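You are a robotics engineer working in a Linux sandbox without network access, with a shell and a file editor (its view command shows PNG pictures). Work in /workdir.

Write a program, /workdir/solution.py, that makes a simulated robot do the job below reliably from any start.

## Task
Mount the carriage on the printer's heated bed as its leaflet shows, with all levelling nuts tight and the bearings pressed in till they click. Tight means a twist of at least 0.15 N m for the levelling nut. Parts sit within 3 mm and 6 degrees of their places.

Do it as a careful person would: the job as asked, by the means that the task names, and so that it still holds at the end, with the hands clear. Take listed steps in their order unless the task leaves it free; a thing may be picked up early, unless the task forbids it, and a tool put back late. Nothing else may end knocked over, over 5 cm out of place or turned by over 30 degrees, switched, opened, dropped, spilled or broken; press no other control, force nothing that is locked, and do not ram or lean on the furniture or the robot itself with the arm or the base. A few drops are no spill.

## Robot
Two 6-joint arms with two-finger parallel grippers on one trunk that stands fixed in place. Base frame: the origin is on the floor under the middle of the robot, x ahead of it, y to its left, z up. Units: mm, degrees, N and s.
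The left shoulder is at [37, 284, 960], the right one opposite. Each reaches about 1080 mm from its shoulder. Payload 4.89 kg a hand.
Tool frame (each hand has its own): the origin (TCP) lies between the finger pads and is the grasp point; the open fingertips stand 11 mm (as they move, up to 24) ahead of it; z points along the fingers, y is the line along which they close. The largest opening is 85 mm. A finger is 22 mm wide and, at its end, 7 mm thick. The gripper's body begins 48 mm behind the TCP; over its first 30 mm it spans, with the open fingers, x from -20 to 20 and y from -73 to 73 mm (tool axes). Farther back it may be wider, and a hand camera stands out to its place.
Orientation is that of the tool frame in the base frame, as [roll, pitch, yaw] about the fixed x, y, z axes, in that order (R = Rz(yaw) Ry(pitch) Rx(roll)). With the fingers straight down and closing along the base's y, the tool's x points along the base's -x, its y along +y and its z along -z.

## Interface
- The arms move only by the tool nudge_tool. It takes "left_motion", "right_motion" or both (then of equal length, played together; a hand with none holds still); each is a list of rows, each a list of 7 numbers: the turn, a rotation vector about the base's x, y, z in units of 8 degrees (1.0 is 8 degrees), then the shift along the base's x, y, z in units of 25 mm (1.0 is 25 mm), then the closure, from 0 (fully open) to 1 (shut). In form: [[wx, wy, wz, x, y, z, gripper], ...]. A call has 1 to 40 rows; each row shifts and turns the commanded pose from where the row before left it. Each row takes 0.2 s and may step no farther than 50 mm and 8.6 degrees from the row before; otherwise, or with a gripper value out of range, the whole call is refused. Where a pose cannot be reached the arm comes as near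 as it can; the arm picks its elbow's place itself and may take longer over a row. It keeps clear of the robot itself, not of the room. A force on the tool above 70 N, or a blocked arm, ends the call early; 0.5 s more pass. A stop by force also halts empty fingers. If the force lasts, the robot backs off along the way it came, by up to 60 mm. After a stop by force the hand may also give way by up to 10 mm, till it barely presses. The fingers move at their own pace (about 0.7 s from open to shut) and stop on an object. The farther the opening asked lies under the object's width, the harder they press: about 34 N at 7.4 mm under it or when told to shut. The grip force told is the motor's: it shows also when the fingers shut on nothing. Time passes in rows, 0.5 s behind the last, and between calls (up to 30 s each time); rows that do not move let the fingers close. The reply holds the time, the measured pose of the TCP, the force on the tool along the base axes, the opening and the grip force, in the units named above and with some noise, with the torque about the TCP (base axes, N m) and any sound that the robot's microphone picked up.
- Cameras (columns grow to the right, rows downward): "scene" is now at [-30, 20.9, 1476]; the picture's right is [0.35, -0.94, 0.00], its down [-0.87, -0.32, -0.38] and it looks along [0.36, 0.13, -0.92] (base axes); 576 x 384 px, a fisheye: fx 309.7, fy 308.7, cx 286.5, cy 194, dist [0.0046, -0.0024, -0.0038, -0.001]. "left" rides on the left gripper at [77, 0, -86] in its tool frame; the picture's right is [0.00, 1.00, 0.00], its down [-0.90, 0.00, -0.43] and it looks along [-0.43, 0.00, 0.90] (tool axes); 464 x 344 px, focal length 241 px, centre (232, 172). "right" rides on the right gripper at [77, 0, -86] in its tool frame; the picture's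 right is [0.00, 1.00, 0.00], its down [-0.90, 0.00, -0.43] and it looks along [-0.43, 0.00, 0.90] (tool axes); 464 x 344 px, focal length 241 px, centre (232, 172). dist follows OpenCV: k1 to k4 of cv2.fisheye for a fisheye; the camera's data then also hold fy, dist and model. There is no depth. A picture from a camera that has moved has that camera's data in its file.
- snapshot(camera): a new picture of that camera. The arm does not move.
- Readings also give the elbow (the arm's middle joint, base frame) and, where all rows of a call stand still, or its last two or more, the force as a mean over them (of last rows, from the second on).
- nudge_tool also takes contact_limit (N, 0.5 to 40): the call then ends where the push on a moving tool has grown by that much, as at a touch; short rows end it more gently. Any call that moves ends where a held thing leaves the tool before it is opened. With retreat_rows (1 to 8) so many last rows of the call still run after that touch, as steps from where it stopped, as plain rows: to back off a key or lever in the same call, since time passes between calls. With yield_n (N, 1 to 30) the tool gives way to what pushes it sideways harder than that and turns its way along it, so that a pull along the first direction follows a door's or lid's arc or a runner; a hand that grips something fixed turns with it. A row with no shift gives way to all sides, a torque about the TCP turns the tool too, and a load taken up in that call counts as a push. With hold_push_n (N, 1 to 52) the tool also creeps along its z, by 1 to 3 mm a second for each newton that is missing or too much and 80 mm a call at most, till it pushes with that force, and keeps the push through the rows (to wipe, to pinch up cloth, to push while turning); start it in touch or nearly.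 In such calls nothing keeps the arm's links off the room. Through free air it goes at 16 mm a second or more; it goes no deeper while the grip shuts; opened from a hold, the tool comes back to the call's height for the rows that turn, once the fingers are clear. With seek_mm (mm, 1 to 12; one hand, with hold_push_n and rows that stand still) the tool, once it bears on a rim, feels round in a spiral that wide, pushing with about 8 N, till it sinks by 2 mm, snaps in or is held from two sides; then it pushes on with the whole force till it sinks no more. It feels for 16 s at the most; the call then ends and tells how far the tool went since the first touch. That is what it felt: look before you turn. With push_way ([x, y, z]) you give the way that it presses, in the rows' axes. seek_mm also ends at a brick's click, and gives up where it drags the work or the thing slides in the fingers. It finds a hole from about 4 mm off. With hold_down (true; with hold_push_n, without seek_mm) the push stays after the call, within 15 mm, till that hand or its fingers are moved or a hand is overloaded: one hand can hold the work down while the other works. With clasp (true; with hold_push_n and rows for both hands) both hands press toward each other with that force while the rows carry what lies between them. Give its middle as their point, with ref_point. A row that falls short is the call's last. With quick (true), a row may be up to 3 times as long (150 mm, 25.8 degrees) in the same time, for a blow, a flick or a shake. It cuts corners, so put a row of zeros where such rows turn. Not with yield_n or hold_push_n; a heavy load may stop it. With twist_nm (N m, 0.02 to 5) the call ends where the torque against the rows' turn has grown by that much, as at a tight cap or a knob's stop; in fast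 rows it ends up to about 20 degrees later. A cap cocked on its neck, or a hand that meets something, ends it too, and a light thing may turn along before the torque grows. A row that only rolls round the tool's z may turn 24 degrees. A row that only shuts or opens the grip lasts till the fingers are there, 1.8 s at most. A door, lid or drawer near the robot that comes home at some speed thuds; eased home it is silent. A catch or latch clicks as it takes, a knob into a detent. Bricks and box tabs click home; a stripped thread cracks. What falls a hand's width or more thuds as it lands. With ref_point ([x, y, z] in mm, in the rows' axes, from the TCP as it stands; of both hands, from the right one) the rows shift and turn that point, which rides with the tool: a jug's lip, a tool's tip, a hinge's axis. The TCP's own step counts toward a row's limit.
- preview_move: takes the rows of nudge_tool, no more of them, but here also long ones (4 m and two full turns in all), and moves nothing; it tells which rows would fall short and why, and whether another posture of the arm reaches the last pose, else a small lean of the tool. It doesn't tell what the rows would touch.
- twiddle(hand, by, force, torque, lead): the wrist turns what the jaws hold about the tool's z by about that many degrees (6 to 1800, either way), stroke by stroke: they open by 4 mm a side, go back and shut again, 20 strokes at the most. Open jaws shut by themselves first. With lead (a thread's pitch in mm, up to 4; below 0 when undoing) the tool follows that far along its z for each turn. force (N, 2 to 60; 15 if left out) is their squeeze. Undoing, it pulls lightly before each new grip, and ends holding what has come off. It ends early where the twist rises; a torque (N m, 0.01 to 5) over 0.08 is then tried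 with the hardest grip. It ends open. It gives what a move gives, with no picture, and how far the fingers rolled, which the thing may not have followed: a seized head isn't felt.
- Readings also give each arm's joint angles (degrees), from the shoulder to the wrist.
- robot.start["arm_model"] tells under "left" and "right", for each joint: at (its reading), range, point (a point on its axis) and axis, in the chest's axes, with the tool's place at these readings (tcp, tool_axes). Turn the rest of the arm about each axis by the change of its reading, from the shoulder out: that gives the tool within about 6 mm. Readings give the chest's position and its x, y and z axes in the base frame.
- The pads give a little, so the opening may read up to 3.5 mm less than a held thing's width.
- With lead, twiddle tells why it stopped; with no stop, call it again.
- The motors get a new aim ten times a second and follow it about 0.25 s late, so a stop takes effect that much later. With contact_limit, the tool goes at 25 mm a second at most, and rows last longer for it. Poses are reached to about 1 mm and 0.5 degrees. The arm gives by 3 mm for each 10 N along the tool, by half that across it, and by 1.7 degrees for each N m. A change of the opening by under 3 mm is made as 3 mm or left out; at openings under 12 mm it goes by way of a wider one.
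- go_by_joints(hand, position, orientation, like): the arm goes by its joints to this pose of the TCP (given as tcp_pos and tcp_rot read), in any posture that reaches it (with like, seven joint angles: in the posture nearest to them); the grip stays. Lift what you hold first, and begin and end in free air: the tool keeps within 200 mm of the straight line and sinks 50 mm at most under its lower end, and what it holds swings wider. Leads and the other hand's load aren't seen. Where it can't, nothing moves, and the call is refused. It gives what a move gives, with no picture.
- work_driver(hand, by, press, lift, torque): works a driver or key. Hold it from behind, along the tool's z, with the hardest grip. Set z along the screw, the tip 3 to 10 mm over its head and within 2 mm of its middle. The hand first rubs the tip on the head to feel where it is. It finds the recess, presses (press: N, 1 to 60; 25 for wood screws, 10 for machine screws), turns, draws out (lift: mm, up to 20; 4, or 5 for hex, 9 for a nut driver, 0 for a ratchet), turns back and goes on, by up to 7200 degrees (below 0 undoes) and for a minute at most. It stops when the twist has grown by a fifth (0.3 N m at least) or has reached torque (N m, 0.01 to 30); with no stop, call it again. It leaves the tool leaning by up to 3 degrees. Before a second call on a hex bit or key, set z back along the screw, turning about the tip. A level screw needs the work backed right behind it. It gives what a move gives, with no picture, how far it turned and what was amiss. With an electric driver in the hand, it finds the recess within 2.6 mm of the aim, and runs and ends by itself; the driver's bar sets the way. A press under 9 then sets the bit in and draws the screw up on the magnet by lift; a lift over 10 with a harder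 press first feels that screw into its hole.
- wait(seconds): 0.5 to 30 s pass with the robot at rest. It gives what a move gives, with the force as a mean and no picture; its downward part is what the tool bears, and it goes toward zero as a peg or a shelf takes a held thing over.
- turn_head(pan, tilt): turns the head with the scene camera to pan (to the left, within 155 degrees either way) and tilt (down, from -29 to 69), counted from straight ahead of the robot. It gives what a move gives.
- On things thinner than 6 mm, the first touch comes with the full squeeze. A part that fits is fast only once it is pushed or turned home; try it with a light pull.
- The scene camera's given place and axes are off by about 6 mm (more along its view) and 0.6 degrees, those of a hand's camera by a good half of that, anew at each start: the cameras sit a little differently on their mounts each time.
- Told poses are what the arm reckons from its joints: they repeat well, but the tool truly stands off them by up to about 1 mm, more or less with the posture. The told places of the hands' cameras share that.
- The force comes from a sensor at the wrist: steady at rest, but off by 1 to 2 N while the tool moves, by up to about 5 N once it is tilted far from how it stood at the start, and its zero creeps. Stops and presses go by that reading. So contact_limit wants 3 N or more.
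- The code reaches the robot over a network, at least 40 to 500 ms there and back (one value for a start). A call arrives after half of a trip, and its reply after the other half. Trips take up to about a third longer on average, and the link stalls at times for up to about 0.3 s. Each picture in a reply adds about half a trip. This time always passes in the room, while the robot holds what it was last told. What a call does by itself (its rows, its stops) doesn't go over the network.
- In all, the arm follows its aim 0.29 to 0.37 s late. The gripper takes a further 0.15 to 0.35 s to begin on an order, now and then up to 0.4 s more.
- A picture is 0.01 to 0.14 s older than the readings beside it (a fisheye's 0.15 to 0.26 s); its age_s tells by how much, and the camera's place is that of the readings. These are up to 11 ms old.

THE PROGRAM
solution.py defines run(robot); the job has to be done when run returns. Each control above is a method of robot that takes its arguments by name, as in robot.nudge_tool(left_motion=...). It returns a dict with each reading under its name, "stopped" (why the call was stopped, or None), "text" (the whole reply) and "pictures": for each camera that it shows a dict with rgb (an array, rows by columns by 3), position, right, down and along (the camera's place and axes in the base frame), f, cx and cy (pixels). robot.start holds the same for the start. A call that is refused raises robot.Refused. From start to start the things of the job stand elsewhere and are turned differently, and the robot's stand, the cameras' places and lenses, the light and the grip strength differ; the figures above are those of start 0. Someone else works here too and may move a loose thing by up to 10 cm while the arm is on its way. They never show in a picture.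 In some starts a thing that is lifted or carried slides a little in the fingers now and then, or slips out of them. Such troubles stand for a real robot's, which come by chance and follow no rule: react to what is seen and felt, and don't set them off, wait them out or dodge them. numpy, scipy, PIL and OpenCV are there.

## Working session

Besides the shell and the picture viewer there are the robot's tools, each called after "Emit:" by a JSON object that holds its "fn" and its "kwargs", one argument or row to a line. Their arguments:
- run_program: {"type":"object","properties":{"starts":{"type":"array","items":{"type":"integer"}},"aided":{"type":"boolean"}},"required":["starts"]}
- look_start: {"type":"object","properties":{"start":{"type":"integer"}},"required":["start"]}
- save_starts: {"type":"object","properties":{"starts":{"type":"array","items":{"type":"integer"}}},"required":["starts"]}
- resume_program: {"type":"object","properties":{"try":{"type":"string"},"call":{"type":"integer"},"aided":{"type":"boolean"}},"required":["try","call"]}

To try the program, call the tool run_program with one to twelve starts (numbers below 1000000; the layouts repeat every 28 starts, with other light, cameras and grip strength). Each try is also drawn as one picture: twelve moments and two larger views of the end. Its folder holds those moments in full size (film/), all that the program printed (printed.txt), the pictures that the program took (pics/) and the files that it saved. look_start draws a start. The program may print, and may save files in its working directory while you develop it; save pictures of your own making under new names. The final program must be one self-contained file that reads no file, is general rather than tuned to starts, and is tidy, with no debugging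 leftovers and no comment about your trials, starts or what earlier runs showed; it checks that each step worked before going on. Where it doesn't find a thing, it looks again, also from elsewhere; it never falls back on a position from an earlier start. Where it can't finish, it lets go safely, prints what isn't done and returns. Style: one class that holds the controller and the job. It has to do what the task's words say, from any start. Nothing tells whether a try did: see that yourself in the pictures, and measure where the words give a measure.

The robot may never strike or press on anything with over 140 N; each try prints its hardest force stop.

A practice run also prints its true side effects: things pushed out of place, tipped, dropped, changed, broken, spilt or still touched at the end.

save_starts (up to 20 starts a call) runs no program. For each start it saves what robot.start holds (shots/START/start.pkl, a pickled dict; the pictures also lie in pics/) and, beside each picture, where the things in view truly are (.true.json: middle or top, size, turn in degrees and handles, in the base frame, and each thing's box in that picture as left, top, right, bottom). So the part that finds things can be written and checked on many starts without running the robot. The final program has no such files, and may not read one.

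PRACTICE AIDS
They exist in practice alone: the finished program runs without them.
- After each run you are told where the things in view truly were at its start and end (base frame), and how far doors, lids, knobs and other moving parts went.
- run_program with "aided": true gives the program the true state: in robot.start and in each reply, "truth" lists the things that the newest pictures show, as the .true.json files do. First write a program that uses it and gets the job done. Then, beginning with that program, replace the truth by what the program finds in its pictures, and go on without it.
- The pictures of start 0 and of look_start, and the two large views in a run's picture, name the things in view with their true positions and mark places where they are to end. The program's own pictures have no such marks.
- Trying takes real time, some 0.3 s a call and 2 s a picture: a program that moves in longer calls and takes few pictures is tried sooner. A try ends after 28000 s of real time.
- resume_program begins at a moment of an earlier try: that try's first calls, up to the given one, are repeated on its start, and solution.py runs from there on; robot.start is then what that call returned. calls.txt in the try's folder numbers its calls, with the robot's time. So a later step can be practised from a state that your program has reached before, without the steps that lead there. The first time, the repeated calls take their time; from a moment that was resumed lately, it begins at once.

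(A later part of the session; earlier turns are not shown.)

```bash
cd /workdir && sed -n 1,300p src/e_job.py
```

```text
    # ------------------------------------------------------------------ looking round

    def survey(self):
        """Finds the bed and the parts from high up, and from closer by if some are missing."""
        views = []
        self.opening = {hand: FULL_OPENING for hand in HANDS}
        for x, y in ((820, 200), (620, 230), (400, 230)):
            self.move_together({hand: self.within_reach(hand, pose((x, y * SIDE[hand], self.table + 350)) @ DOWN)
                                for hand in HANDS})
            views += [self.look(hand) for hand in HANDS]
        self.learn_floor(views)
        self.find_bed(views)
        if not self.calibrated:
            self.touch_bed()
            views += self.calibrate("left") + self.calibrate("right")
            self.calibrated = True
        self.find_things(views)
        if any(map(self.too_few, KINDS)):
            self.find_things(views + self.close_views())

    def close_views(self):
        """Views from low down, all over the bare bench."""
        views = []
        allowed = (depth_in(~self.bench) < 30) & (gap(GRID, self.bed[:3, 3]) < WORK_RADIUS)
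        stations = GRID[20::80, 30::80][allowed[20::80, 30::80]]
        for hand in HANDS:
            for station in stations[stations[:, 1] * SIDE[hand] > 0]:
                self.travel(hand, self.upright(hand, [*station, self.table + 190]))
                views.append(self.look(hand))
        return views

    def find_bed(self, views):
        found = None
        if not self.empty["carriage"]:
            found = self.search_carriage(views, self.table + BED_THICKNESS + PLATE_ON_BED)
        if found is None:
            found = self.search_bed(views)
        if found is None:
            raise RuntimeError("the heated bed is not in sight")
        position, yaw, _ = split(found)
        if self.bed is not None:
            yaw += 180 * (abs(wrap(yaw - split(self.bed)[1])) > 90)
        self.bed = pose([*position[:2], self.table + BED_THICKNESS if self.calibrated else position[2]], yaw)

    def touch_bed(self):
        """Measures the bench's height by a touch on the bed."""
        hand = min(HANDS, key=lambda hand: self.posture(hand, self.bed @ DOWN)[0])
        level = self.bed[2, 3] + fingertip(0)
        self.opening[hand] = 0.0
        self.travel(hand, self.upright(hand, self.bed[:3, 3] + UP * TRAVEL_HEIGHT))
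        self.feel(hand, level + 22, pace=5)
        if not self.feel(hand, level - 35, pace=1.5):
            raise RuntimeError("the fingers did not meet the bed")
        self.bed[2, 3] = self.height(hand) - fingertip(0)
        self.table = self.bed[2, 3] - BED_THICKNESS
        self.rise(hand)

    def calibrate(self, hand):
        views = []
        self.opening[hand] = FULL_OPENING
        for spin in (-80, 0, 80):
            self.travel(hand, self.upright(hand, self.bed[:3, 3] + 155 * UP, spin))
            views.append(self.look(hand))
        if self.fit_camera(hand, views) < 0.65:
            self.mount[hand] = self.told_mount[hand]
            raise RuntimeError(f"the {hand} camera's views of the bed do not agree")
        return views

    def place(self, kind, index, bed=None):
        """The pose in which a part ends."""
        return (self.bed if bed is None else bed) @ pose(KINDS[kind].places[index], 90 * (kind == "bearing"))

    def fitted(self, *kinds):
        return [(kind, self.place(kind, index)) for kind in kinds
                for index in range(len(KINDS[kind].places)) if index not in self.empty[kind]]

    def in_hand(self):
        return [(self.held.kind, self.tool(self.held.hand) @ self.held.grip)] if self.held else []

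    def locate_bed(self, view):
        view = self.without(view, self.fitted(*KINDS) + self.in_hand())
        bed, share, hits = self.fit_pose([view], self.bed_edge, self.bed, (20, 20, 0, 5, 0, 0), reaches=(14, 8, 4, 2, 2))
        if share < 0.65 or hits < 25:
            raise RuntimeError("the bed is not where it was")
        self.bed = bed

    def locate_carriage(self, views, guess, spread):
        rough = self.fit_pose(views, self.plate_edge, guess, spread, reaches=(14, 8, 4, 2))[0]
        fits = [self.fit_pose(views, self.carriage_edge(rough), rough @ pose(shift), spread, channel="steel",
                              reaches=(4, 3, 2, 2)) for shift in (0 * UP, *2 * CORNERS)]
        carriage, share, hits = max(fits, key=lambda found: found[2])
        if share < 0.42 or hits < 35:
            raise RuntimeError("the carriage is not where it was")
        return carriage

    def locate_clips(self, view):
        """Measures the bed's pose anew by the carriage on it."""
        view = self.without(view, self.fitted("nut", "bearing") + self.in_hand())
        carriage = self.locate_carriage([view], self.place("carriage", 0), (20, 20, 0, 5, 0, 0))
        self.bed = shifted(carriage, -PLATE_ON_BED * UP)

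    def inspect(self, hand, part, tool):
        """Measures a part's pose and tilt from both sides of the way to it."""
        views = []
        heights = self.obstacles()
        for side in (90, -90):
            stations = np.array([self.raised(hand, tool @ pose((0, side * share, -75))) for share in (1, 0.7, 0.4, 0)])
            costs = self.clash(stations, self.opening[hand], heights) + (0, 3, 10, 20)
            self.travel(hand, stations[np.argmin(costs + TOO_COSTLY * (abs(self.posture(hand, stations)[1]) > SPIN + 3))])
            views.append(self.without_floor(self.look(hand)))
        if part.kind == "carriage":
            part.pose = self.locate_carriage(views, part.pose, (20, 20, 5, 5, 3, 3))
            return
        position, yaw, _ = split(part.pose)
        found = []
        levels = list(np.unique(self.levels()[self.cell(position + 12 * CORNERS)]))
        rack = [RACK_HEIGHT] * (part.kind == "bearing" and levels == [0])
        for level, (tilt, rest) in product(levels + rack, KINDS[part.kind].rests.items()):
            guess = pose([*position[:2], self.table + level + rest], yaw)
            seen, score = self.search_part(views, part.kind, tilt, guess, 20)
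            found.append((score - 0.06 * (tilt != part.tilt) - 0.06 * (level in rack), tilt, seen))
        score, tilt, seen = max(found, key=lambda entry: entry[0])
        if score < (0.45 if part.kind == "bearing" else 0.58):
            raise RuntimeError(f"there is no {part.kind} where one was seen")
        part.pose = self.fit_part(views, part.kind, tilt, seen, rise=2.0)[0]
        if part.pose[2, 3] < seen[2, 3] + 2:
            part.pose = self.fit_part(views, part.kind, tilt, seen)[0]
        part.tilt, part.doubt = tilt, 0.0

    # ------------------------------------------------------------------ taking and setting down

    def grip_costs(self, hand, options, poses, heights):
        """What each of these grips costs a hand, for a part at these poses."""
        tools = poses[..., None, :, :] @ options.tool
        costs = options.cost + self.strain(hand, tools @ pose((0, 0, -20)))
        for bump in self.bumps:
            alike = (abs(tools[..., :3, 1] @ bump[:3, 1]) > 0.9) & (tools[..., :3, 2] @ bump[:3, 2] > 0.95)
            costs += 60 * alike * (gap(tools[..., :3, 3], bump[:3, 3]) < 25)
        for width in set(options.width) if costs.min() < TOO_COSTLY else ():
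            chosen = options.width == width
            costs[..., chosen] += self.clash(tools[..., chosen, :, :], width + 14, heights)
        return costs

    def best_grip(self, hand, part, direct):
        """The cheapest way for a hand to take a part, directly or only to move it: cost and number."""
        costs = self.grip_costs(hand, GRIPS[part.kind, part.tilt, direct], part.pose, self.obstacles(but=part))
        return costs.min(), costs.argmin()

    @staticmethod
    def may_take(part, direct, cost):
        """A small part in a tight place is first moved into the open, by whichever grip fits there."""
        return cost < (TOO_COSTLY if part.kind == "carriage" else 40 if direct else 200)

    def reach_for(self, hand, tool):
        """Feels its way down to a grip."""
        before = self.within_reach(hand, tool @ pose((0, 0, -28)))
        self.travel(hand, before)
        if not self.feel(hand, before[2, 3], pace=5, force=8):
            self.settle(hand, before, 0.6)
            self.feel(hand, tool[2, 3], way=-tool[:3, 2], pace=3.5, force=5)
        if self.height(hand) > tool[2, 3] + 2.5:
            raise RuntimeError("the hand met something beside the part")

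    def take(self, hand, part, direct):
        """Takes a part; tells whether it could still be taken that way after a close look.

        A place where nothing is found stays among the misses, a grip that fails among the bumps.
        """
        tilt, options = part.tilt, GRIPS[part.kind, part.tilt, direct]
        number = self.best_grip(hand, part, direct)[1]
        for _ in range(2):
            guess = part.pose
            self.opening[hand] = options.width[number] + 14
            self.misses.append(guess[:3, 3])
            self.inspect(hand, part, guess @ options.tool[number])
            self.misses.pop()
            cost, number = self.best_grip(hand, part, direct)
            if part.tilt != tilt or not self.may_take(part, direct, cost):
                return False
            if gap(guess[:3, 3], part.pose[:3, 3]) < 15 and abs(guess[:3, 0] @ part.pose[:3, 0]) > 0.9:
                break
        tool, width = part.pose @ options.tool[number], options.width[number]
        self.opening[hand] = width + 14
        self.bumps.append(tool)
        self.reach_for(hand, tool)
        self.set_fingers(width - 8, hand)
        if not width - 4 < self.width(hand) < width + (2 if direct else 9):
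            self.misses.append(part.pose[:3, 3])
            raise RuntimeError(f"the fingers did not close on the {part.kind}")
        self.bumps.pop()
        # The pads bring the part to their middle and square it up.
        grip = options.grip[number].copy()
        grip[[0, 2], 3] = (np.linalg.inv(self.tool(hand)) @ part.pose)[[0, 2], 3]
        self.held = SimpleNamespace(hand=hand, kind=part.kind, tilt=int(options.tilt[number]), grip=grip, width=width,
                                    taken=self.tool(hand))
        self.parts = [other for other in self.parts if other is not part]
        return True

    def release(self, hand, room=14.0):
        """Opens the fingers a little and leaves what they held."""
        self.held = None
        self.set_fingers(min(max(self.width(hand) + room, self.opening[hand]), FULL_OPENING), hand)
        self.rise(hand)

    def set_down(self, tool):
        held = self.held
        self.travel(held.hand, tool)
        self.move(held.hand, self.within_reach(held.hand, shifted(tool, 35 * UP)), pace=20)
        self.feel(held.hand, tool[2, 3] + 8, pace=4)
        self.feel(held.hand, tool[2, 3] - 3, pace=1.2)
        position, yaw, _ = split(self.in_hand()[0][1])
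        self.add_part(held.kind, pose(position, yaw), held.tilt)
        self.release(held.hand)

    def free_spots(self, takers, keep_free):
        """Some free places on the bench for the held part that one of the takers reaches too, with their costs."""
        room = depth_in(self.bench & (self.obstacles() == 0) & ~np.asarray(keep_free))
        allowed = (room > 15) & (gap(GRID, self.bed[:3, 3]) < WORK_RADIUS)
        spots, room = (layer[::3, ::3][allowed[::3, ::3]] for layer in (GRID, room))
        tools = shifted(np.tile(DOWN, (len(spots), 1, 1)), np.c_[spots, np.full(len(spots), self.table + 60)])
        stretches = {hand: self.posture(hand, tools)[0] for hand in HANDS}
        stretch = np.maximum(stretches[self.held.hand], np.min([stretches[hand] for hand in takers], 0))
        costs = (gap(spots, self.held.taken[:3, 3]) / 40 - np.minimum(room, 45)
                 + 2 * np.maximum(stretch - STRETCH + 20, 0))
        found, left = [], stretch < STRETCH - 5
        while left.any() and len(found) < 12:
            best = np.flatnonzero(left)[costs[left].argmin()]
            found.append((spots[best], costs[best]))
            left &= gap(spots, spots[best]) > 40
        return found

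    def put_aside(self, takers, keep_free=False):
        """Sets the held part down, turning it if the grip is made for that, where one of the takers can take it
        directly. The carriage, or a part for which there is no room, goes back to where it was."""
        held, heights = self.held, self.obstacles()
        found = self.free_spots(takers, keep_free)
        if held.kind == "carriage" or not found:
            self.set_down(held.taken)
            return
        spots, spot_costs = zip(*found)
        rest = self.table + KINDS[held.kind].rests[held.tilt]
        places = np.array([[pose([*spot, rest], yaw) for spot in spots] for yaw in range(0, 360, 10)])
        tools = places @ np.linalg.inv(held.grip)
        turn = abs(self.posture(held.hand, tools)[1] - self.posture(held.hand, self.tool(held.hand))[1])
        later = [self.grip_costs(hand, GRIPS[held.kind, held.tilt, True], places, heights).min(-1) for hand in takers]
        costs = (self.strain(held.hand, tools) + self.clash(tools, held.width + 14, heights) + turn / 20 + spot_costs
                 + np.minimum(np.min(later, 0), 100) / 2)
        self.set_down(tools[np.unravel_index(costs.argmin(), costs.shape)])

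    # ------------------------------------------------------------------ bringing the bed within reach

    def stretches(self, kind, index, hands, shifts=np.zeros(3)):
        """How far these hands must stretch to work at a part's place, with the bed shifted so."""
        above = self.place(kind, index)[:3, 3] * (1, 1, 0) + (self.table + TRAVEL_HEIGHT) * UP + shifts
        tools = shifted(np.tile(DOWN, above.shape[:-1] + (1, 1)), above)
        return np.array([self.posture(hand, tools)[0] for hand in hands])

    def hardest_stretch(self, shifts=np.zeros(3)):
        """The greatest stretch that the rest of the job takes."""
        hands = dict.fromkeys(KINDS, HANDS)
        for part in self.parts:
            if part.kind == "carriage":
                hands["carriage"] = [min(HANDS, key=lambda hand: self.best_grip(hand, part, True)[0])]
        places = [(kind, index) for kind in KINDS for index in self.empty[kind]]
        places += [("nut", index) for index in self.unchecked_nuts]
        return np.max([self.stretches(kind, index, hands[kind], shifts).min(0) for kind, index in places], 0)

    def bring_bed_near(self):
        """Clears the way for the bed, or if it is clear, draws the bed nearer by its two near screws."""
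        shifts = np.array([(x, y, 0) for x in range(-160, 1, 4) for y in range(-100, 101, 4)], float)
        shifts = shifts[self.hardest_stretch(shifts) < STRETCH - 12]
        if not len(shifts):
            raise RuntimeError("the bed is out of reach")
        rim = carry(self.bed, polygon_edge(CORNERS * (BED_HALF + 8))[:, 0]) + shifts[:, None]
        costs = np.linalg.norm(shifts, axis=1) + 4 * (~self.bench[self.cell(rim)]).sum(1)
        small = [part for part in self.parts if part.kind != "carriage" and not part.doubt]
        in_way = []
        for part in small:
            local = (part.pose[:3, 3] - self.bed[:3, 3] - np.linspace(shifts / 4, shifts, 4)) @ self.bed[:3, :3]
            in_way.append((abs(local) < BED_HALF + KINDS[part.kind].width / 2 + 10)[..., :2].all(2).any(0))
        best = np.argmin(costs + 12 * np.sum(in_way, 0))
        blocking = [part for part, hit in zip(small, in_way) if hit[best]]
        if blocking:
            part = blocking[0]
            hand = min(HANDS, key=lambda hand: self.best_grip(hand, part, False)[0])
            if self.take(hand, part, direct=False):
                self.put_aside([hand], keep_free=self.footprint(shifted(self.bed, shifts[best]), BED_HALF, 5))
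        else:
            self.pull_bed(shifts[best])

    def pull_bed(self, shift):
        near = np.argsort(carry(self.bed, SCREWS)[:, 0])[:2]
        near = near[np.argsort(-carry(self.bed, SCREWS)[near, 1])]

        def pinches():
            screws = carry(self.bed, SCREWS[near]) + UP * (25 + fingertip(4))
            x, y, _ = screws[1] - screws[0]
            return {hand: pose(screw, np.degrees(np.arctan2(y, x)) + 180 * (hand == "right")) @ DOWN
                    for hand, screw in zip(HANDS, screws)}
```

```bash
cd /workdir && sed -n 300,570p src/e_job.py; cat dev.py; cat t46.py; cat rv.py; cat lg.py
```

```text
        self.opening = {hand: 48.0 for hand in HANDS}
        self.travel("left", pinches()["left"])
        self.locate_bed(self.look("left"))
        self.move_together({hand: self.raised(hand, tool) for hand, tool in pinches().items()})
        for hand, tool in pinches().items():
            if self.feel(hand, tool[2, 3], pace=5, force=6):
                raise RuntimeError("the fingers met something beside the bed's screw")
        self.set_fingers(0.0, *HANDS)
        if min(map(self.width, HANDS)) < 1.5:
            raise RuntimeError("the fingers did not close on the bed's screws")
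        self.move_together({hand: shifted(self.tool(hand), shift) for hand in HANDS}, pace=5)
        self.bed = shifted(self.bed, shift)
        self.set_fingers(48.0, *HANDS)
        self.move_together({hand: self.raised(hand, self.tool(hand)) for hand in HANDS}, pace=20)
        self.locate_bed(self.look("left"))

    # ------------------------------------------------------------------ fitting the parts

    def best_turn(self, hand, kind, index, grip):
        """The turn of a part at its place that suits the arm, with the camera outside the bed's corner."""
        turns = np.arange(0, 360, 180 if kind in ("carriage", "bearing") else 10)
        tools = self.place(kind, index) @ np.array([pose(yaw=turn) for turn in turns]) @ np.linalg.inv(grip)
        outward = tools[:, :3, 0] @ self.bed[:3, :3] @ KINDS[kind].places[index] / 100
        spin = self.posture(hand, tools)[1]
        costs = (TOO_COSTLY * (abs(spin) > SPIN - 6) + abs(spin - self.posture(hand, self.tool(hand))[1]) / 60
                 + self.clash(tools, 48, self.clutter) - 12 * outward)
        return pose(yaw=turns[costs.argmin()])

    def check_hold(self, view):
        """Measures anew how the part sits in the fingers."""
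        held = self.held
        expected = view.tool @ held.grip
        if abs(self.width(held.hand) - held.width + 1) > 3:
            raise RuntimeError(f"the {held.kind} no longer sits rightly in the fingers")
        if held.kind == "carriage":
            held.grip = np.linalg.inv(view.tool) @ self.locate_carriage([view], expected, (5, 1, 3, 1, 1, 4))
        elif held.kind != "bearing":
            edge = self.part_edge(held.kind, 0, expected, held=True)
            seen, share, _ = self.fit_pose([view], edge, expected, (5, 5, 0, 0, 0, 0), channel=KINDS[held.kind].channel,
                                           reaches=(10, 6, 3, 2), masked=False)
            if share > 0.2 and abs((seen - expected)[:3, 3] @ view.tool[:3, 0]) > (2.2 if held.kind == "nut" else 3.5):
                raise RuntimeError(f"the {held.kind} slid in the fingers")

    def aim(self, hand, kind, index, turn):
        """Looks at a part's place from above; gives the tool's pose that brings the held part there."""
        goal = self.place(kind, index) @ turn @ np.linalg.inv(self.held.grip)
        self.travel(hand, goal @ pose((55 * (kind == "carriage"), 0, 0)))
        view = self.look(hand)
        self.check_hold(view)
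        (self.locate_clips if kind == "bearing" else self.locate_bed)(view)
        return self.place(kind, index) @ turn @ np.linalg.inv(self.held.grip)

    def put_on(self, hand, kind, index):
        """Brings the held part onto its place; where it does not go, it is lifted and aimed anew."""
        shape = KINDS[kind]
        turn = self.best_turn(hand, kind, index, self.held.grip)
        if kind == "carriage":
            self.travel(hand, shifted(self.tool(hand), (self.bed[:3, 3] - self.tool(hand)[:3, 3]) * (1, 1, 0)))
        for offset in ((0, 0), (0, 0.8), (0, -0.8), (1.2, 0), (-1.2, 0)) if kind == "bearing" else ((0, 0), (0, 0)):
            goal = self.aim(hand, kind, index, turn) @ pose((*offset, 0))
            if kind == "carriage":
                self.settle(hand, shifted(goal, UP * (shape.entry + 6)), 0.6, arm=100)
            else:
                self.settle(hand, shifted(goal, UP * (shape.entry + 4)), 0.38)
            self.feel(hand, goal[2, 3] - 2)
            if (self.press_in if kind == "bearing" else self.seat)(hand, goal, goal[2, 3] + shape.slack):
                return
        raise RuntimeError(f"the {kind} does not go onto its place")

    def seat(self, hand, goal, height):
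        """Feels round for the screw if the held part has stopped above that height; tells whether it is on."""
        if self.height(hand) > height:
            self.play({hand: [self.row(hand)] * 5}, hold_push_n=8, seek_mm=4)
        if self.height(hand) > height:
            self.feel(hand, goal[2, 3] - 2)
        if self.height(hand) > height:
            return False
        self.bed = shifted(self.bed, (self.tool(hand) - goal)[:3, 3] * (1, 1, 0))
        return True

    def press_in(self, hand, goal, height):
        """Presses the held bearing home if it has sunk into its clip's mouth; tells whether it clicked."""
        for force, rise in ((12, 3.5), (28, 0), (38, 0)):
            if self.height(hand) < height + rise and not self.clicked():
                self.play({hand: [self.row(hand)] * 6}, hold_push_n=force)
        return self.clicked()

    def clicked(self):
        return "snap" in self.reading["text"] or "click" in self.reading["text"]

    def confirm(self, hand, kind, index):
        """Looks whether a part that the fingers have left sits at its place."""
        above = self.place(kind, index)[:3, 3] + TRAVEL_HEIGHT * UP
        if gap(self.tool(hand)[:3, 3], above) > 30:
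            self.travel(hand, self.upright(hand, above))
        view = self.look(hand)
        (self.locate_clips if kind == "bearing" else self.locate_bed)(view)
        place = self.place(kind, index)
        if kind == "carriage":
            seen = self.locate_carriage([view], place, (20, 20, 3, 5, 2, 2))
            good = max(map(np.linalg.norm, split(np.linalg.inv(place) @ seen))) < 3
        elif kind == "bearing":
            # An empty clip shows the even plate, a full one the bearing's light and shade.
            floor = carry(place, np.mgrid[-5:6, -4:5:4, -7:-6].reshape(3, -1).T)
            good = np.ptp(self.sample(view.steel, self.project(view, floor))) > 20
        else:
            seen, score = self.search_part([view], kind, 0, place, 5)
            good = score > 0.5 and gap(seen[:3, 3], place[:3, 3]) < 3
        self.unconfirmed = None
        if not good:
            self.empty[kind].append(index)
            raise RuntimeError(f"the {kind} does not sit at its place")

    def regrip_nut(self, hand, height, spin):
        """Lets go of the nut, rolls back to that spin and grips it again; gives the twist of the free hand."""
        self.opening[hand] = KINDS["nut"].width + 10
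        roll = spin - self.posture(hand, self.tool(hand))[1]
        count = int(abs(roll) / 24) + 1
        self.play({hand: [self.row(hand)] + [self.row(hand, turn=UP * roll / count)] * count})
        zero = self.twist(hand)
        rows = [self.row(hand, shift=UP * (height - self.height(hand)))]
        self.opening[hand] = KINDS["nut"].width - 8
        self.play({hand: rows + [self.row(hand)] * 2})
        if abs(self.width(hand) - KINDS["nut"].width + 1) > 3:
            raise RuntimeError("the fingers lost the nut")
        return zero

    def nip_up(self, hand, zero):
        """Turns the nut in small steps while bearing down on it; gives the greatest twist that it took."""
        self.play({hand: [self.row(hand, shift=-1.5 * UP)] * 2})
        twists = []
        while max(twists, default=0) < TIGHT_AIM and sum(twist > 0.12 for twist in twists) < 7 and len(twists) < 18:
            self.play({hand: [self.row(hand, turn=-3 * UP)]})
            twists.append(self.twist(hand) - zero)
            if len(twists) > 4 and max(twists[-2:]) < 0.06:
                break
        return max(twists)

    def tighten(self, hand, index, run_down):
        """Runs the gripped nut down its screw stroke by stroke, if it isn't down yet, and tightens it."""
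        height = self.place("nut", index)[2, 3] + KINDS["nut"].tips + fingertip(KINDS["nut"].width) + 0.5
        turned = 0.0 if run_down else 1800.0
        while turned < 4500:
            if run_down:
                spin = self.posture(hand, self.tool(hand))[1]
                count = int((spin + SPIN) / (24 if turned < 1600 else 12)) + 1
                rows = [self.row(hand, shift=-1.2 * UP)] + [self.row(hand, turn=-UP * (spin + SPIN) / count)] * count
                run_down = not self.play({hand: rows}, twist_nm=0.08)
                turned += spin - self.posture(hand, self.tool(hand))[1]
            spin = SPIN if run_down else max(self.posture(hand, self.tool(hand))[1], 70 - SPIN)
            zero = self.regrip_nut(hand, height, spin)
            if not run_down:
                if self.nip_up(hand, zero) >= TIGHT:
                    self.release(hand, 10)
                    return
                run_down = True
                turned += 100
        raise RuntimeError("the nut does not come tight")

    def check_nut(self, index):
        """Goes back to a nut that is on its screw and makes sure that it is tight."""
        hand = HANDS[self.stretches("nut", index, HANDS).argmin()]
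        grip = np.linalg.inv(GRIPS["nut", 0, True].tool[0])
        turn = self.best_turn(hand, "nut", index, grip) @ np.linalg.inv(grip)
        self.opening[hand] = KINDS["nut"].width + 14
        self.travel(hand, self.place("nut", index) @ turn)
        self.locate_bed(self.look(hand))
        tool = self.place("nut", index) @ turn
        self.settle(hand, shifted(tool, 20 * UP), 0.7)
        if self.feel(hand, tool[2, 3] + 0.5, pace=4, force=6):
            raise RuntimeError("the fingers met something beside the nut")
        self.tighten(hand, index, run_down=False)
        self.unchecked_nuts.remove(index)

    def fit_next(self, kind):
        """Fits one part of this kind, or brings one to where a hand that reaches its place can take it."""
        takers = {index: [hand for hand, stretch in zip(HANDS, self.stretches(kind, index, HANDS)) if stretch < STRETCH]
                  for index in self.empty[kind]}
        index = min(takers, key=lambda index: len(takers[index]))
        choices = []
        for part, hand in product([part for part in self.parts if part.kind == kind], HANDS):
            fallen = part.tilt != RIGHT_TILT[kind]
            for direct in [True] * (fallen or hand in takers[index]) + [False] * (kind != "carriage"):
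                cost = self.best_grip(hand, part, direct)[0]
                if self.may_take(part, direct, cost):
                    cost += 25 * (not direct) + 30 * fallen + self.doubt(part)
                    choices.append((cost, hand, part, direct, fallen))
        if not choices:
            raise RuntimeError(f"no {kind} is in sight and within reach")
        _, hand, part, direct, fallen = min(choices, key=lambda choice: choice[0])
        if not self.take(hand, part, direct):
            return
        if fallen or not direct:
            self.put_aside(takers[index])
            return
        self.put_on(hand, kind, index)
        self.empty[kind].remove(index)
        if kind == "nut":
            self.held = None
            self.unchecked_nuts.append(index)
            self.tighten(hand, index, run_down=True)
        else:
            self.release(hand, 8 if kind == "bearing" else 14)
            self.unconfirmed = (hand, kind, index)

    # ------------------------------------------------------------------ the job

    def undone(self):
        words = [f"{len(places)} x {kind} not fitted" for kind, places in self.empty.items() if places]
        words += [f"{len(self.unchecked_nuts)} x nut not known to be tight"] * bool(self.unchecked_nuts)
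        return words + ["the last part not seen at its place"] * bool(self.unconfirmed)

    def step(self):
        """Does the next thing that the leaflet asks for."""
        if self.unconfirmed:
            self.confirm(*self.unconfirmed)
        elif self.hardest_stretch() >= STRETCH - 3:
            self.bring_bed_near()
        elif self.unchecked_nuts and not self.empty["nut"]:
            self.check_nut(self.unchecked_nuts[0])
        else:
            self.fit_next(next(kind for kind in KINDS if self.empty[kind]))

    def let_go(self):
        """Sets down what is held, frees the fingers and parks both hands."""
        if self.held and self.width(self.held.hand) > self.opening[self.held.hand] + 2:
            try:
                self.put_aside([self.held.hand])
            except RuntimeError as trouble:
                print(f"While setting the part down: {trouble}")
        for hand in HANDS:
            if self.height(hand) < self.table + TRAVEL_HEIGHT - 10:
                self.release(hand, 8)
        self.held = None
        for hand in sorted(HANDS, key=self.height):
            self.park(hand)

    def work(self):
        troubles, sure = 0, False
        for _ in range(120):
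            if not self.undone() or troubles > 20:
                break
            try:
                if not sure:
                    self.let_go()
                    self.survey()
                    sure = True
                self.step()
            except (RuntimeError, self.robot.Refused) as trouble:
                print(f"Looking again: {trouble}")
                troubles, sure = troubles + 1, False
        try:
            self.let_go()
        except (RuntimeError, self.robot.Refused) as trouble:
            print(f"The hands could not be taken away: {trouble}")
        print("Not done: " + ", ".join(self.undone()) if self.undone() else "The carriage is mounted.")


def run(robot):
    Job(robot).work()
import sys, time, pickle, traceback
np.set_printoptions(precision=1, suppress=True, linewidth=200)
NAMES = {'linear bearing': 'bearing', 'levelling nut': 'nut', 'silicone spacer': 'spacer', 'bed carriage': 'carriage', 'heated bed': 'bed'}
def P(m):
    p, y, l = split(m); return '%s y%.1f l%s' % (p, y, l)
class Dev(Job):
    def __init__(s, robot):
        super().__init__(robot); s.f = open('dev.txt', 'w'); s.T = []; s.V = []; s.t0 = time.time(); s.n = 0; s.seq = []
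    def note(s, *a):
        print('%.0f' % s.reading['time'], *a, file=s.f, flush=True)
    def who(s, k=2):
        f = sys._getframe(k); out = []
        while f and len(out) < 3 and f.f_code.co_name != 'work':
            if f.f_code.co_name[0] != '<' and (not out or out[-1] != f.f_code.co_name): out.append(f.f_code.co_name)
            f = f.f_back
        return '<'.join(out)
    def true(s, kind, p):
        c = [t for t in s.T if NAMES.get(t['name']) == kind]
        if not c: return ''
        t = min(c, key=lambda t: gap(t['centre'], p[:3, 3]))
        return 'TRUE d%s z%s y%s t%s' % (p[:2, 3] - t['centre'][:2], t['foot_top_z'], t['yaw'], t['tilt'])
    def play(s, rows, **o):
        try: return super().play(rows, **o)
        finally:
            r = s.reading
            for h in rows:
                s.note('  .', s.who(), h[0], len(rows[h]), o or '', r[h + '_tcp_pos'], r[h + '_tcp_rot'], 'w', r[h + '_grip_width'], 'F', r[h + '_force'], 'T', r[h + '_wrist_torque'],
                       (r['stopped'] or '')[:110], [x for x in r['text'].split('\n') if 'heard' in x] or '')
    def look(s, hand):
        s.reading = s.robot.wait(seconds=0.5)
        r = s.robot.snapshot(camera=hand); s.T = r.get('truth', []); pic = r['pictures'][hand]
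        s.V.append(dict(tag=s.who(), hand=hand, tool=s.tool(hand), w=s.width(hand), f=pic['f'], cx=pic['cx'], cy=pic['cy'], truth=s.T, time=s.reading['time'],
                        mount=dict(s.mount), rim=dict(s.rim), told=s.told_mount, table=s.table, bed=s.bed, held=s.held and dict(vars(s.held)), empty={k: list(v) for k, v in s.empty.items()},
                        parts=[dict(vars(p)) for p in s.parts]))
        s.note('LOOK', len(s.V) - 1, s.who())
        return s.make_view(hand, pic, s.tool(hand), s.width(hand))
    def fit_pose(s, views, edge, guess, spread, **o):
        r = super().fit_pose(views, edge, guess, spread, **o); w = s.who()
        if 'search_' not in w and 'coloured' not in w and not isinstance(o.get('reaches'), list) and o.get('reaches') != (4, 3, 2, 2): s.note('  fit', w, 'from', guess[:3, 3], 'to', P(r[0]), 'share %.2f hits %.0f' % r[1:])
        return r
    def search_part(s, views, kind, tilt, guess, reach):
        r = super().search_part(views, kind, tilt, guess, reach); s.note('  search', kind, tilt, P(r[0]), '%.2f' % r[1]); return r
    def inspect(s, hand, part, tool):
        super().inspect(hand, part, tool); s.note('INSPECTED', part.kind, P(part.pose), s.true(part.kind, part.pose), 'TILT', part.tilt)
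    def locate_bed(s, view):
        super().locate_bed(view); s.note('BED', P(s.bed), s.true('bed', s.bed))
    def locate_carriage(s, views, guess, spread):
        r = super().locate_carriage(views, guess, spread); s.note('CARRIAGE', P(r), s.true('carriage', r)); return r
    def fit_camera(s, hand, views):
        r = super().fit_camera(hand, views); s.note('CAL', hand, '%.2f' % r, P(np.linalg.inv(s.told_mount[hand]) @ s.mount[hand]), 'table %.1f' % s.table, s.true('bed', s.bed)); return r
    def find_things(s, views):
        super().find_things(views); s.note('THINGS bed', P(s.bed), *['%s%s%s' % (p.kind[0], p.pose[:2, 3].round().astype(int), '?%.0f' % p.doubt if p.doubt else '') for p in s.parts])
    def take(s, hand, part, direct):
        final = direct
        c, n = s.best_grip(hand, part, final); t = part.pose @ GRIPS[part.kind, part.tilt, final].tool[n]
        s.seq.append('%s%s%s' % (hand[0].upper(), part.kind[0], ('' if final else '~%d' % round(np.linalg.norm(split(t @ DOWN)[2]))) + ('^%d' % part.tilt) * int(part.tilt != RIGHT_TILT[part.kind])))
        s.note('TAKE', s.seq[-1], P(part.pose), 'cost %.0f' % c); return super().take(hand, part, final)
    def settle(s, hand, goal, tolerance, arm=20.0):
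        super().settle(hand, goal, tolerance, arm); s.note('SETTLED', goal[:3, 3], 'err', s.tool(hand)[:2, 3] - goal[:2, 3])
    def pull_bed(s, shift):
        s.seq.append('PULL%d,%d' % tuple(shift[:2])); s.note(s.seq[-1]); super().pull_bed(shift)
    def confirm(s, hand, kind, index):
        s.last = None; super().confirm(hand, kind, index)
        if kind == 'bearing': s.seq.append('p%.0f' % np.ptp(s.last))
    def sample(s, image, pixels, outside=0.0):
        s.last = Job.sample(image, pixels, outside); return s.last
    def nip_up(s, hand, zero):
        r = super().nip_up(hand, zero); s.note('NIP %.2f zero %.2f' % (r, zero)); s.seq.append('%.2f' % r); return r
    def step(s):
        try: super().step()
        except RuntimeError as e:
            s.note('TROUBLE', e); s.seq.append('!'); s.n += 1
            print('t%.0f' % s.reading['time'], end=' ')
            if s.n > MOST: raise KeyError(str(e))
            raise
Main = Dev
def run(robot):
    j = Main(robot)
    try: j.work()
    except Exception: print(traceback.format_exc(limit=-3)[-600:])
    finally:
        pickle.dump(j.V, open('views.pkl', 'wb')); print(*j.seq, 'sim %.0f real %.0f' % (j.reading['time'], time.time() - j.t0))
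MOST = 9
from rv import *
rows=[]
for d in sorted(glob.glob('runs/030_*')):
    R=Run(d)
    for n,V in enumerate(R.V):
        if not (V['tag'].startswith('confirm') and not V['empty']['nut']): continue
        j=R.job(n); v=R.view(n,j); w=j.without(v,j.fitted('nut','bearing')); g=j.place('carriage',0); sp=(20,20,0,5,0,0)
        rough,s0,h0=j.fit_pose([w],j.plate_edge,g,sp,reaches=(14,8,4,2))
        fits=[j.fit_pose([w],j.carriage_edge(rough),rough@pose(sh),sp,channel='steel',reaches=(4,3,2,2)) for sh in (0*UP,*2*CORNERS)]
        c,s1,h1=max(fits,key=lambda f:f[2])
        b,s2,h2=j.fit_pose([j.without(v,j.fitted(*KINDS))],j.bed_edge,j.bed,(20,20,0,5,0,0),reaches=(14,8,4,2,2))
        rows.append([int(d[-3:]),n,len(j.empty['bearing']),s0,h0,s1,h1,s2,h2,gap(rough[:3,3],c[:3,3]),gap(g[:3,3],c[:3,3])])
r=np.array(rows); print('start n empty | plate share hits | clips share hits | bed share hits | d(rough) d(guess)')
print(r[(r[:,5]<.47)|(r[:,6]<40)]); print(np.percentile(r[:,3:],[0,10,50,100],axis=0))
"""helpers: reload the views of a dev run"""
import sys, glob, pickle, os, json
from build import s as src
exec(src)
from PIL import Image
np.set_printoptions(precision=2,suppress=True,linewidth=170)
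NAMES = {'linear bearing': 'bearing', 'levelling nut': 'nut', 'silicone spacer': 'spacer', 'bed carriage': 'carriage', 'heated bed': 'bed'}
class Run:
    def __init__(s, name):
        s.dir=glob.glob(f'runs/*{name}')[-1] if not os.path.isdir(name) else name
        s.V=pickle.load(open(s.dir+'/views.pkl','rb'))
        s.files=[f for f in sorted(glob.glob(s.dir+'/pics/*.png'),key=lambda f:int(os.path.basename(f).split('_')[0])) if not os.path.basename(f).startswith('000_') and 'scene' not in f]
    def job(s,n):
        v=s.V[n]; j=Job.__new__(Job); j.told_mount=v['told']; j.mount=dict(v['mount']); j.rim=dict(v.get('rim',dict.fromkeys(HANDS,BED_RIM))); j.table=v['table']; j.bed=v['bed']; j.empty=v['empty']
        j.held=v['held'] and SimpleNamespace(**v['held']); j.parts=[SimpleNamespace(**p) for p in v['parts']]
        if not hasattr(s,'fh'): j.floor_hue=s.fh={}; j.learn_floor([s.view(k,j) for k in range(6)])
        j.floor_hue=s.fh
        j.tool=lambda hand: v['tool']; j.width=lambda hand: v['w']
        return j
    def view(s,n,j=None):
        v=s.V[n]; j=j or s.job(n)
        pic=dict(rgb=np.array(Image.open(s.files[n]).convert('RGB')),f=v['f'],cx=v['cx'],cy=v['cy'])
        w=j.make_view(v['hand'],pic,v['tool'],v['w']); w.raw=pic['rgb']; return w
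    def recal(s):
        if 'rim' in s.V[0]: return
        j=s.job(12)
        for h in HANDS:
            ns=[n for n in s.tagged('calib') if s.V[n]['hand']==h]
            j.bed=s.V[ns[-1]+1]['bed'].copy(); j.fit_camera(h,[s.view(n,j) for n in ns])
        for V in s.V: V['mount']=dict(j.mount); V['rim']=dict(j.rim)
    def tagged(s,t): return [n for n,v in enumerate(s.V) if v['tag'].startswith(t)]
def draw(j,v,edges=(),sc=2,crop=None,mask=False,cols=((255,255,0),(0,255,0),(255,0,255),(0,255,255))):
    im=v.raw.astype(np.float32)
    if mask: im[v.clear==0,2]+=50
    x0,y0,x1,y1=crop or (0,0,im.shape[1],im.shape[0])
    im=cv2.resize(np.clip(im[y0:y1,x0:x1],0,255).astype(np.uint8),None,fx=sc,fy=sc,interpolation=cv2.INTER_CUBIC)
    for k,e in enumerate(edges):
        for u in j.project(v,e[:,0] if e.ndim==3 else e):
            cv2.circle(im,tuple(int(a) for a in np.clip((u-(x0,y0)+.5)*sc-.5,-1e4,1e4).round()),1,cols[k%len(cols)],-1)
    return im
def sheet(ims,cols,name='v.png'):
    h=max(i.shape[0] for i in ims); w=max(i.shape[1] for i in ims)
    out=np.zeros((h*((len(ims)+cols-1)//cols),w*cols,3),np.uint8)
    for k,i in enumerate(ims): out[k//cols*h:k//cols*h+i.shape[0],k%cols*w:k%cols*w+i.shape[1]]=i
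    Image.fromarray(out).save(name)
import sys,re,glob
d=glob.glob(f'runs/*{sys.argv[1]}')[-1]; a,b=float(sys.argv[2]),float(sys.argv[3]); pat=sys.argv[4] if len(sys.argv)>4 else 'THINGS|TAKE|INSPECTED|TROUBLE|search'
for l in open(d+'/dev.txt'):
    if a<=float(l.split()[0])<=b and re.search(pat,l): print(re.sub(r' +',' ',l.rstrip()).replace('l[0. 0.] ','')[:230])
```

```bash
cd /workdir && grep -n TROUBLE runs/030_start15[12]/dev.txt; python3 lg.py 030_start151 1280 1350 'search|INSPECTED|feel<put|press_in|TAKE|CARRIAGE|set_fingers|SETTLED'
```

```text
runs/030_start151/dev.txt:235:269 TROUBLE stopped in row 5 (left hand): the held thing left the tool; the commanded pose is now the measured one
runs/030_start151/dev.txt:365:411 TROUBLE stopped in row 4 (left hand): the held thing left the tool; the commanded pose is now the measured one
runs/030_start151/dev.txt:993:1350 TROUBLE the bearing does not go onto its place
runs/030_start151/dev.txt:1092:1468 TROUBLE the hand met something beside the part
runs/030_start152/dev.txt:904:1100 TROUBLE the bearing does not go onto its place
1281 CARRIAGE [798.3 104.2 766.3] y90.9 l[0. 0.]
1284 SETTLED [765.8 130.7 810.9] err [0. 0.2]
1286 . feel<put_on<fit_next r 9 {'contact_limit': 4.0} [765.9, 131.0, 797.9] [179.9, 0.1, -178.8] w 24.1 F [0.2, -0.5, 0.1] T [0.09, 0.04, 0.0] stopped in row 9 (right hand): the force on the tool changed by as much as was asked; 
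1288 . press_in<put_on<fit_next r 6 {'hold_push_n': 12} [766.1, 131.3, 797.1] [179.9, 0.3, -178.9] w 24.1 F [-1.8, -1.2, 11.8] T [-0.05, 0.18, -0.01]
1292 CARRIAGE [798.3 104.3 766.3] y90.8 l[0. 0.]
1302 SETTLED [765.8 131.6 810.9] err [-0.3 0.1]
1305 . feel<put_on<fit_next r 9 {'contact_limit': 4.0} [765.5, 131.8, 800.2] [179.9, 0.1, -179.4] w 24.1 F [1.3, -0.7, -0.3] T [0.1, 0.17, 0.01] stopped in row 8 (right hand): the force on the tool changed by as much as was asked;
1309 CARRIAGE [798.6 104.2 766.3] y90.8 l[0. 0.]
1311 SETTLED [766.2 129.9 810.9] err [0. 0.1]
1314 . feel<put_on<fit_next r 10 {'contact_limit': 4.0} [766.0, 130.2, 797.1] [179.8, 0.0, -179.3] w 24.1 F [0.3, -0.6, -1.1] T [0.1, 0.02, 0.02] stopped in row 10 (right hand): the force on the tool changed by as much as was aske
1316 . press_in<put_on<fit_next r 6 {'hold_push_n': 12} [766.0, 130.3, 797.0] [179.8, 0.1, -179.3] w 24.1 F [-2.7, -2.9, 12.3] T [0.04, 0.12, 0.01]
1320 CARRIAGE [798.9 104.1 766.3] y90.8 l[0. 0.]
1333 SETTLED [765.3 130.7 810.9] err [ 0.3 -0.4]
1336 . feel<put_on<fit_next r 10 {'contact_limit': 4.0} [765.2, 130.6, 797.4] [-179.7, 0.0, -179.0] w 24.1 F [1.2, -0.5, 0.3] T [0.09, 0.16, 0.0] stopped in row 10 (right hand): the force on the tool changed by as much as was aske
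1338 . press_in<put_on<fit_next r 6 {'hold_push_n': 12} [765.3, 130.6, 797.2] [-179.8, 0.1, -179.0] w 24.1 F [-2.1, -2.3, 11.8] T [0.0, 0.22, 0.01]
1342 CARRIAGE [798.5 104. 766.3] y90.7 l[0. 0.]
1345 SETTLED [767.3 130.6 810.9] err [ 0.2 -0. ]
1347 . feel<put_on<fit_next r 10 {'contact_limit': 4.0} [766.7, 130.8, 797.9] [179.8, -0.2, -179.4] w 24.1 F [-2.3, -0.4, -0.6] T [0.03, 0.2, 0.01] stopped in row 9 (right hand): the force on the tool changed by as much as was ask
1350 . press_in<put_on<fit_next r 6 {'hold_push_n': 12} [767.0, 130.8, 796.9] [179.8, 0.0, -179.4] w 24.1 F [-5.3, -0.3, 11.8] T [-0.05, 0.16, 0.05]
```

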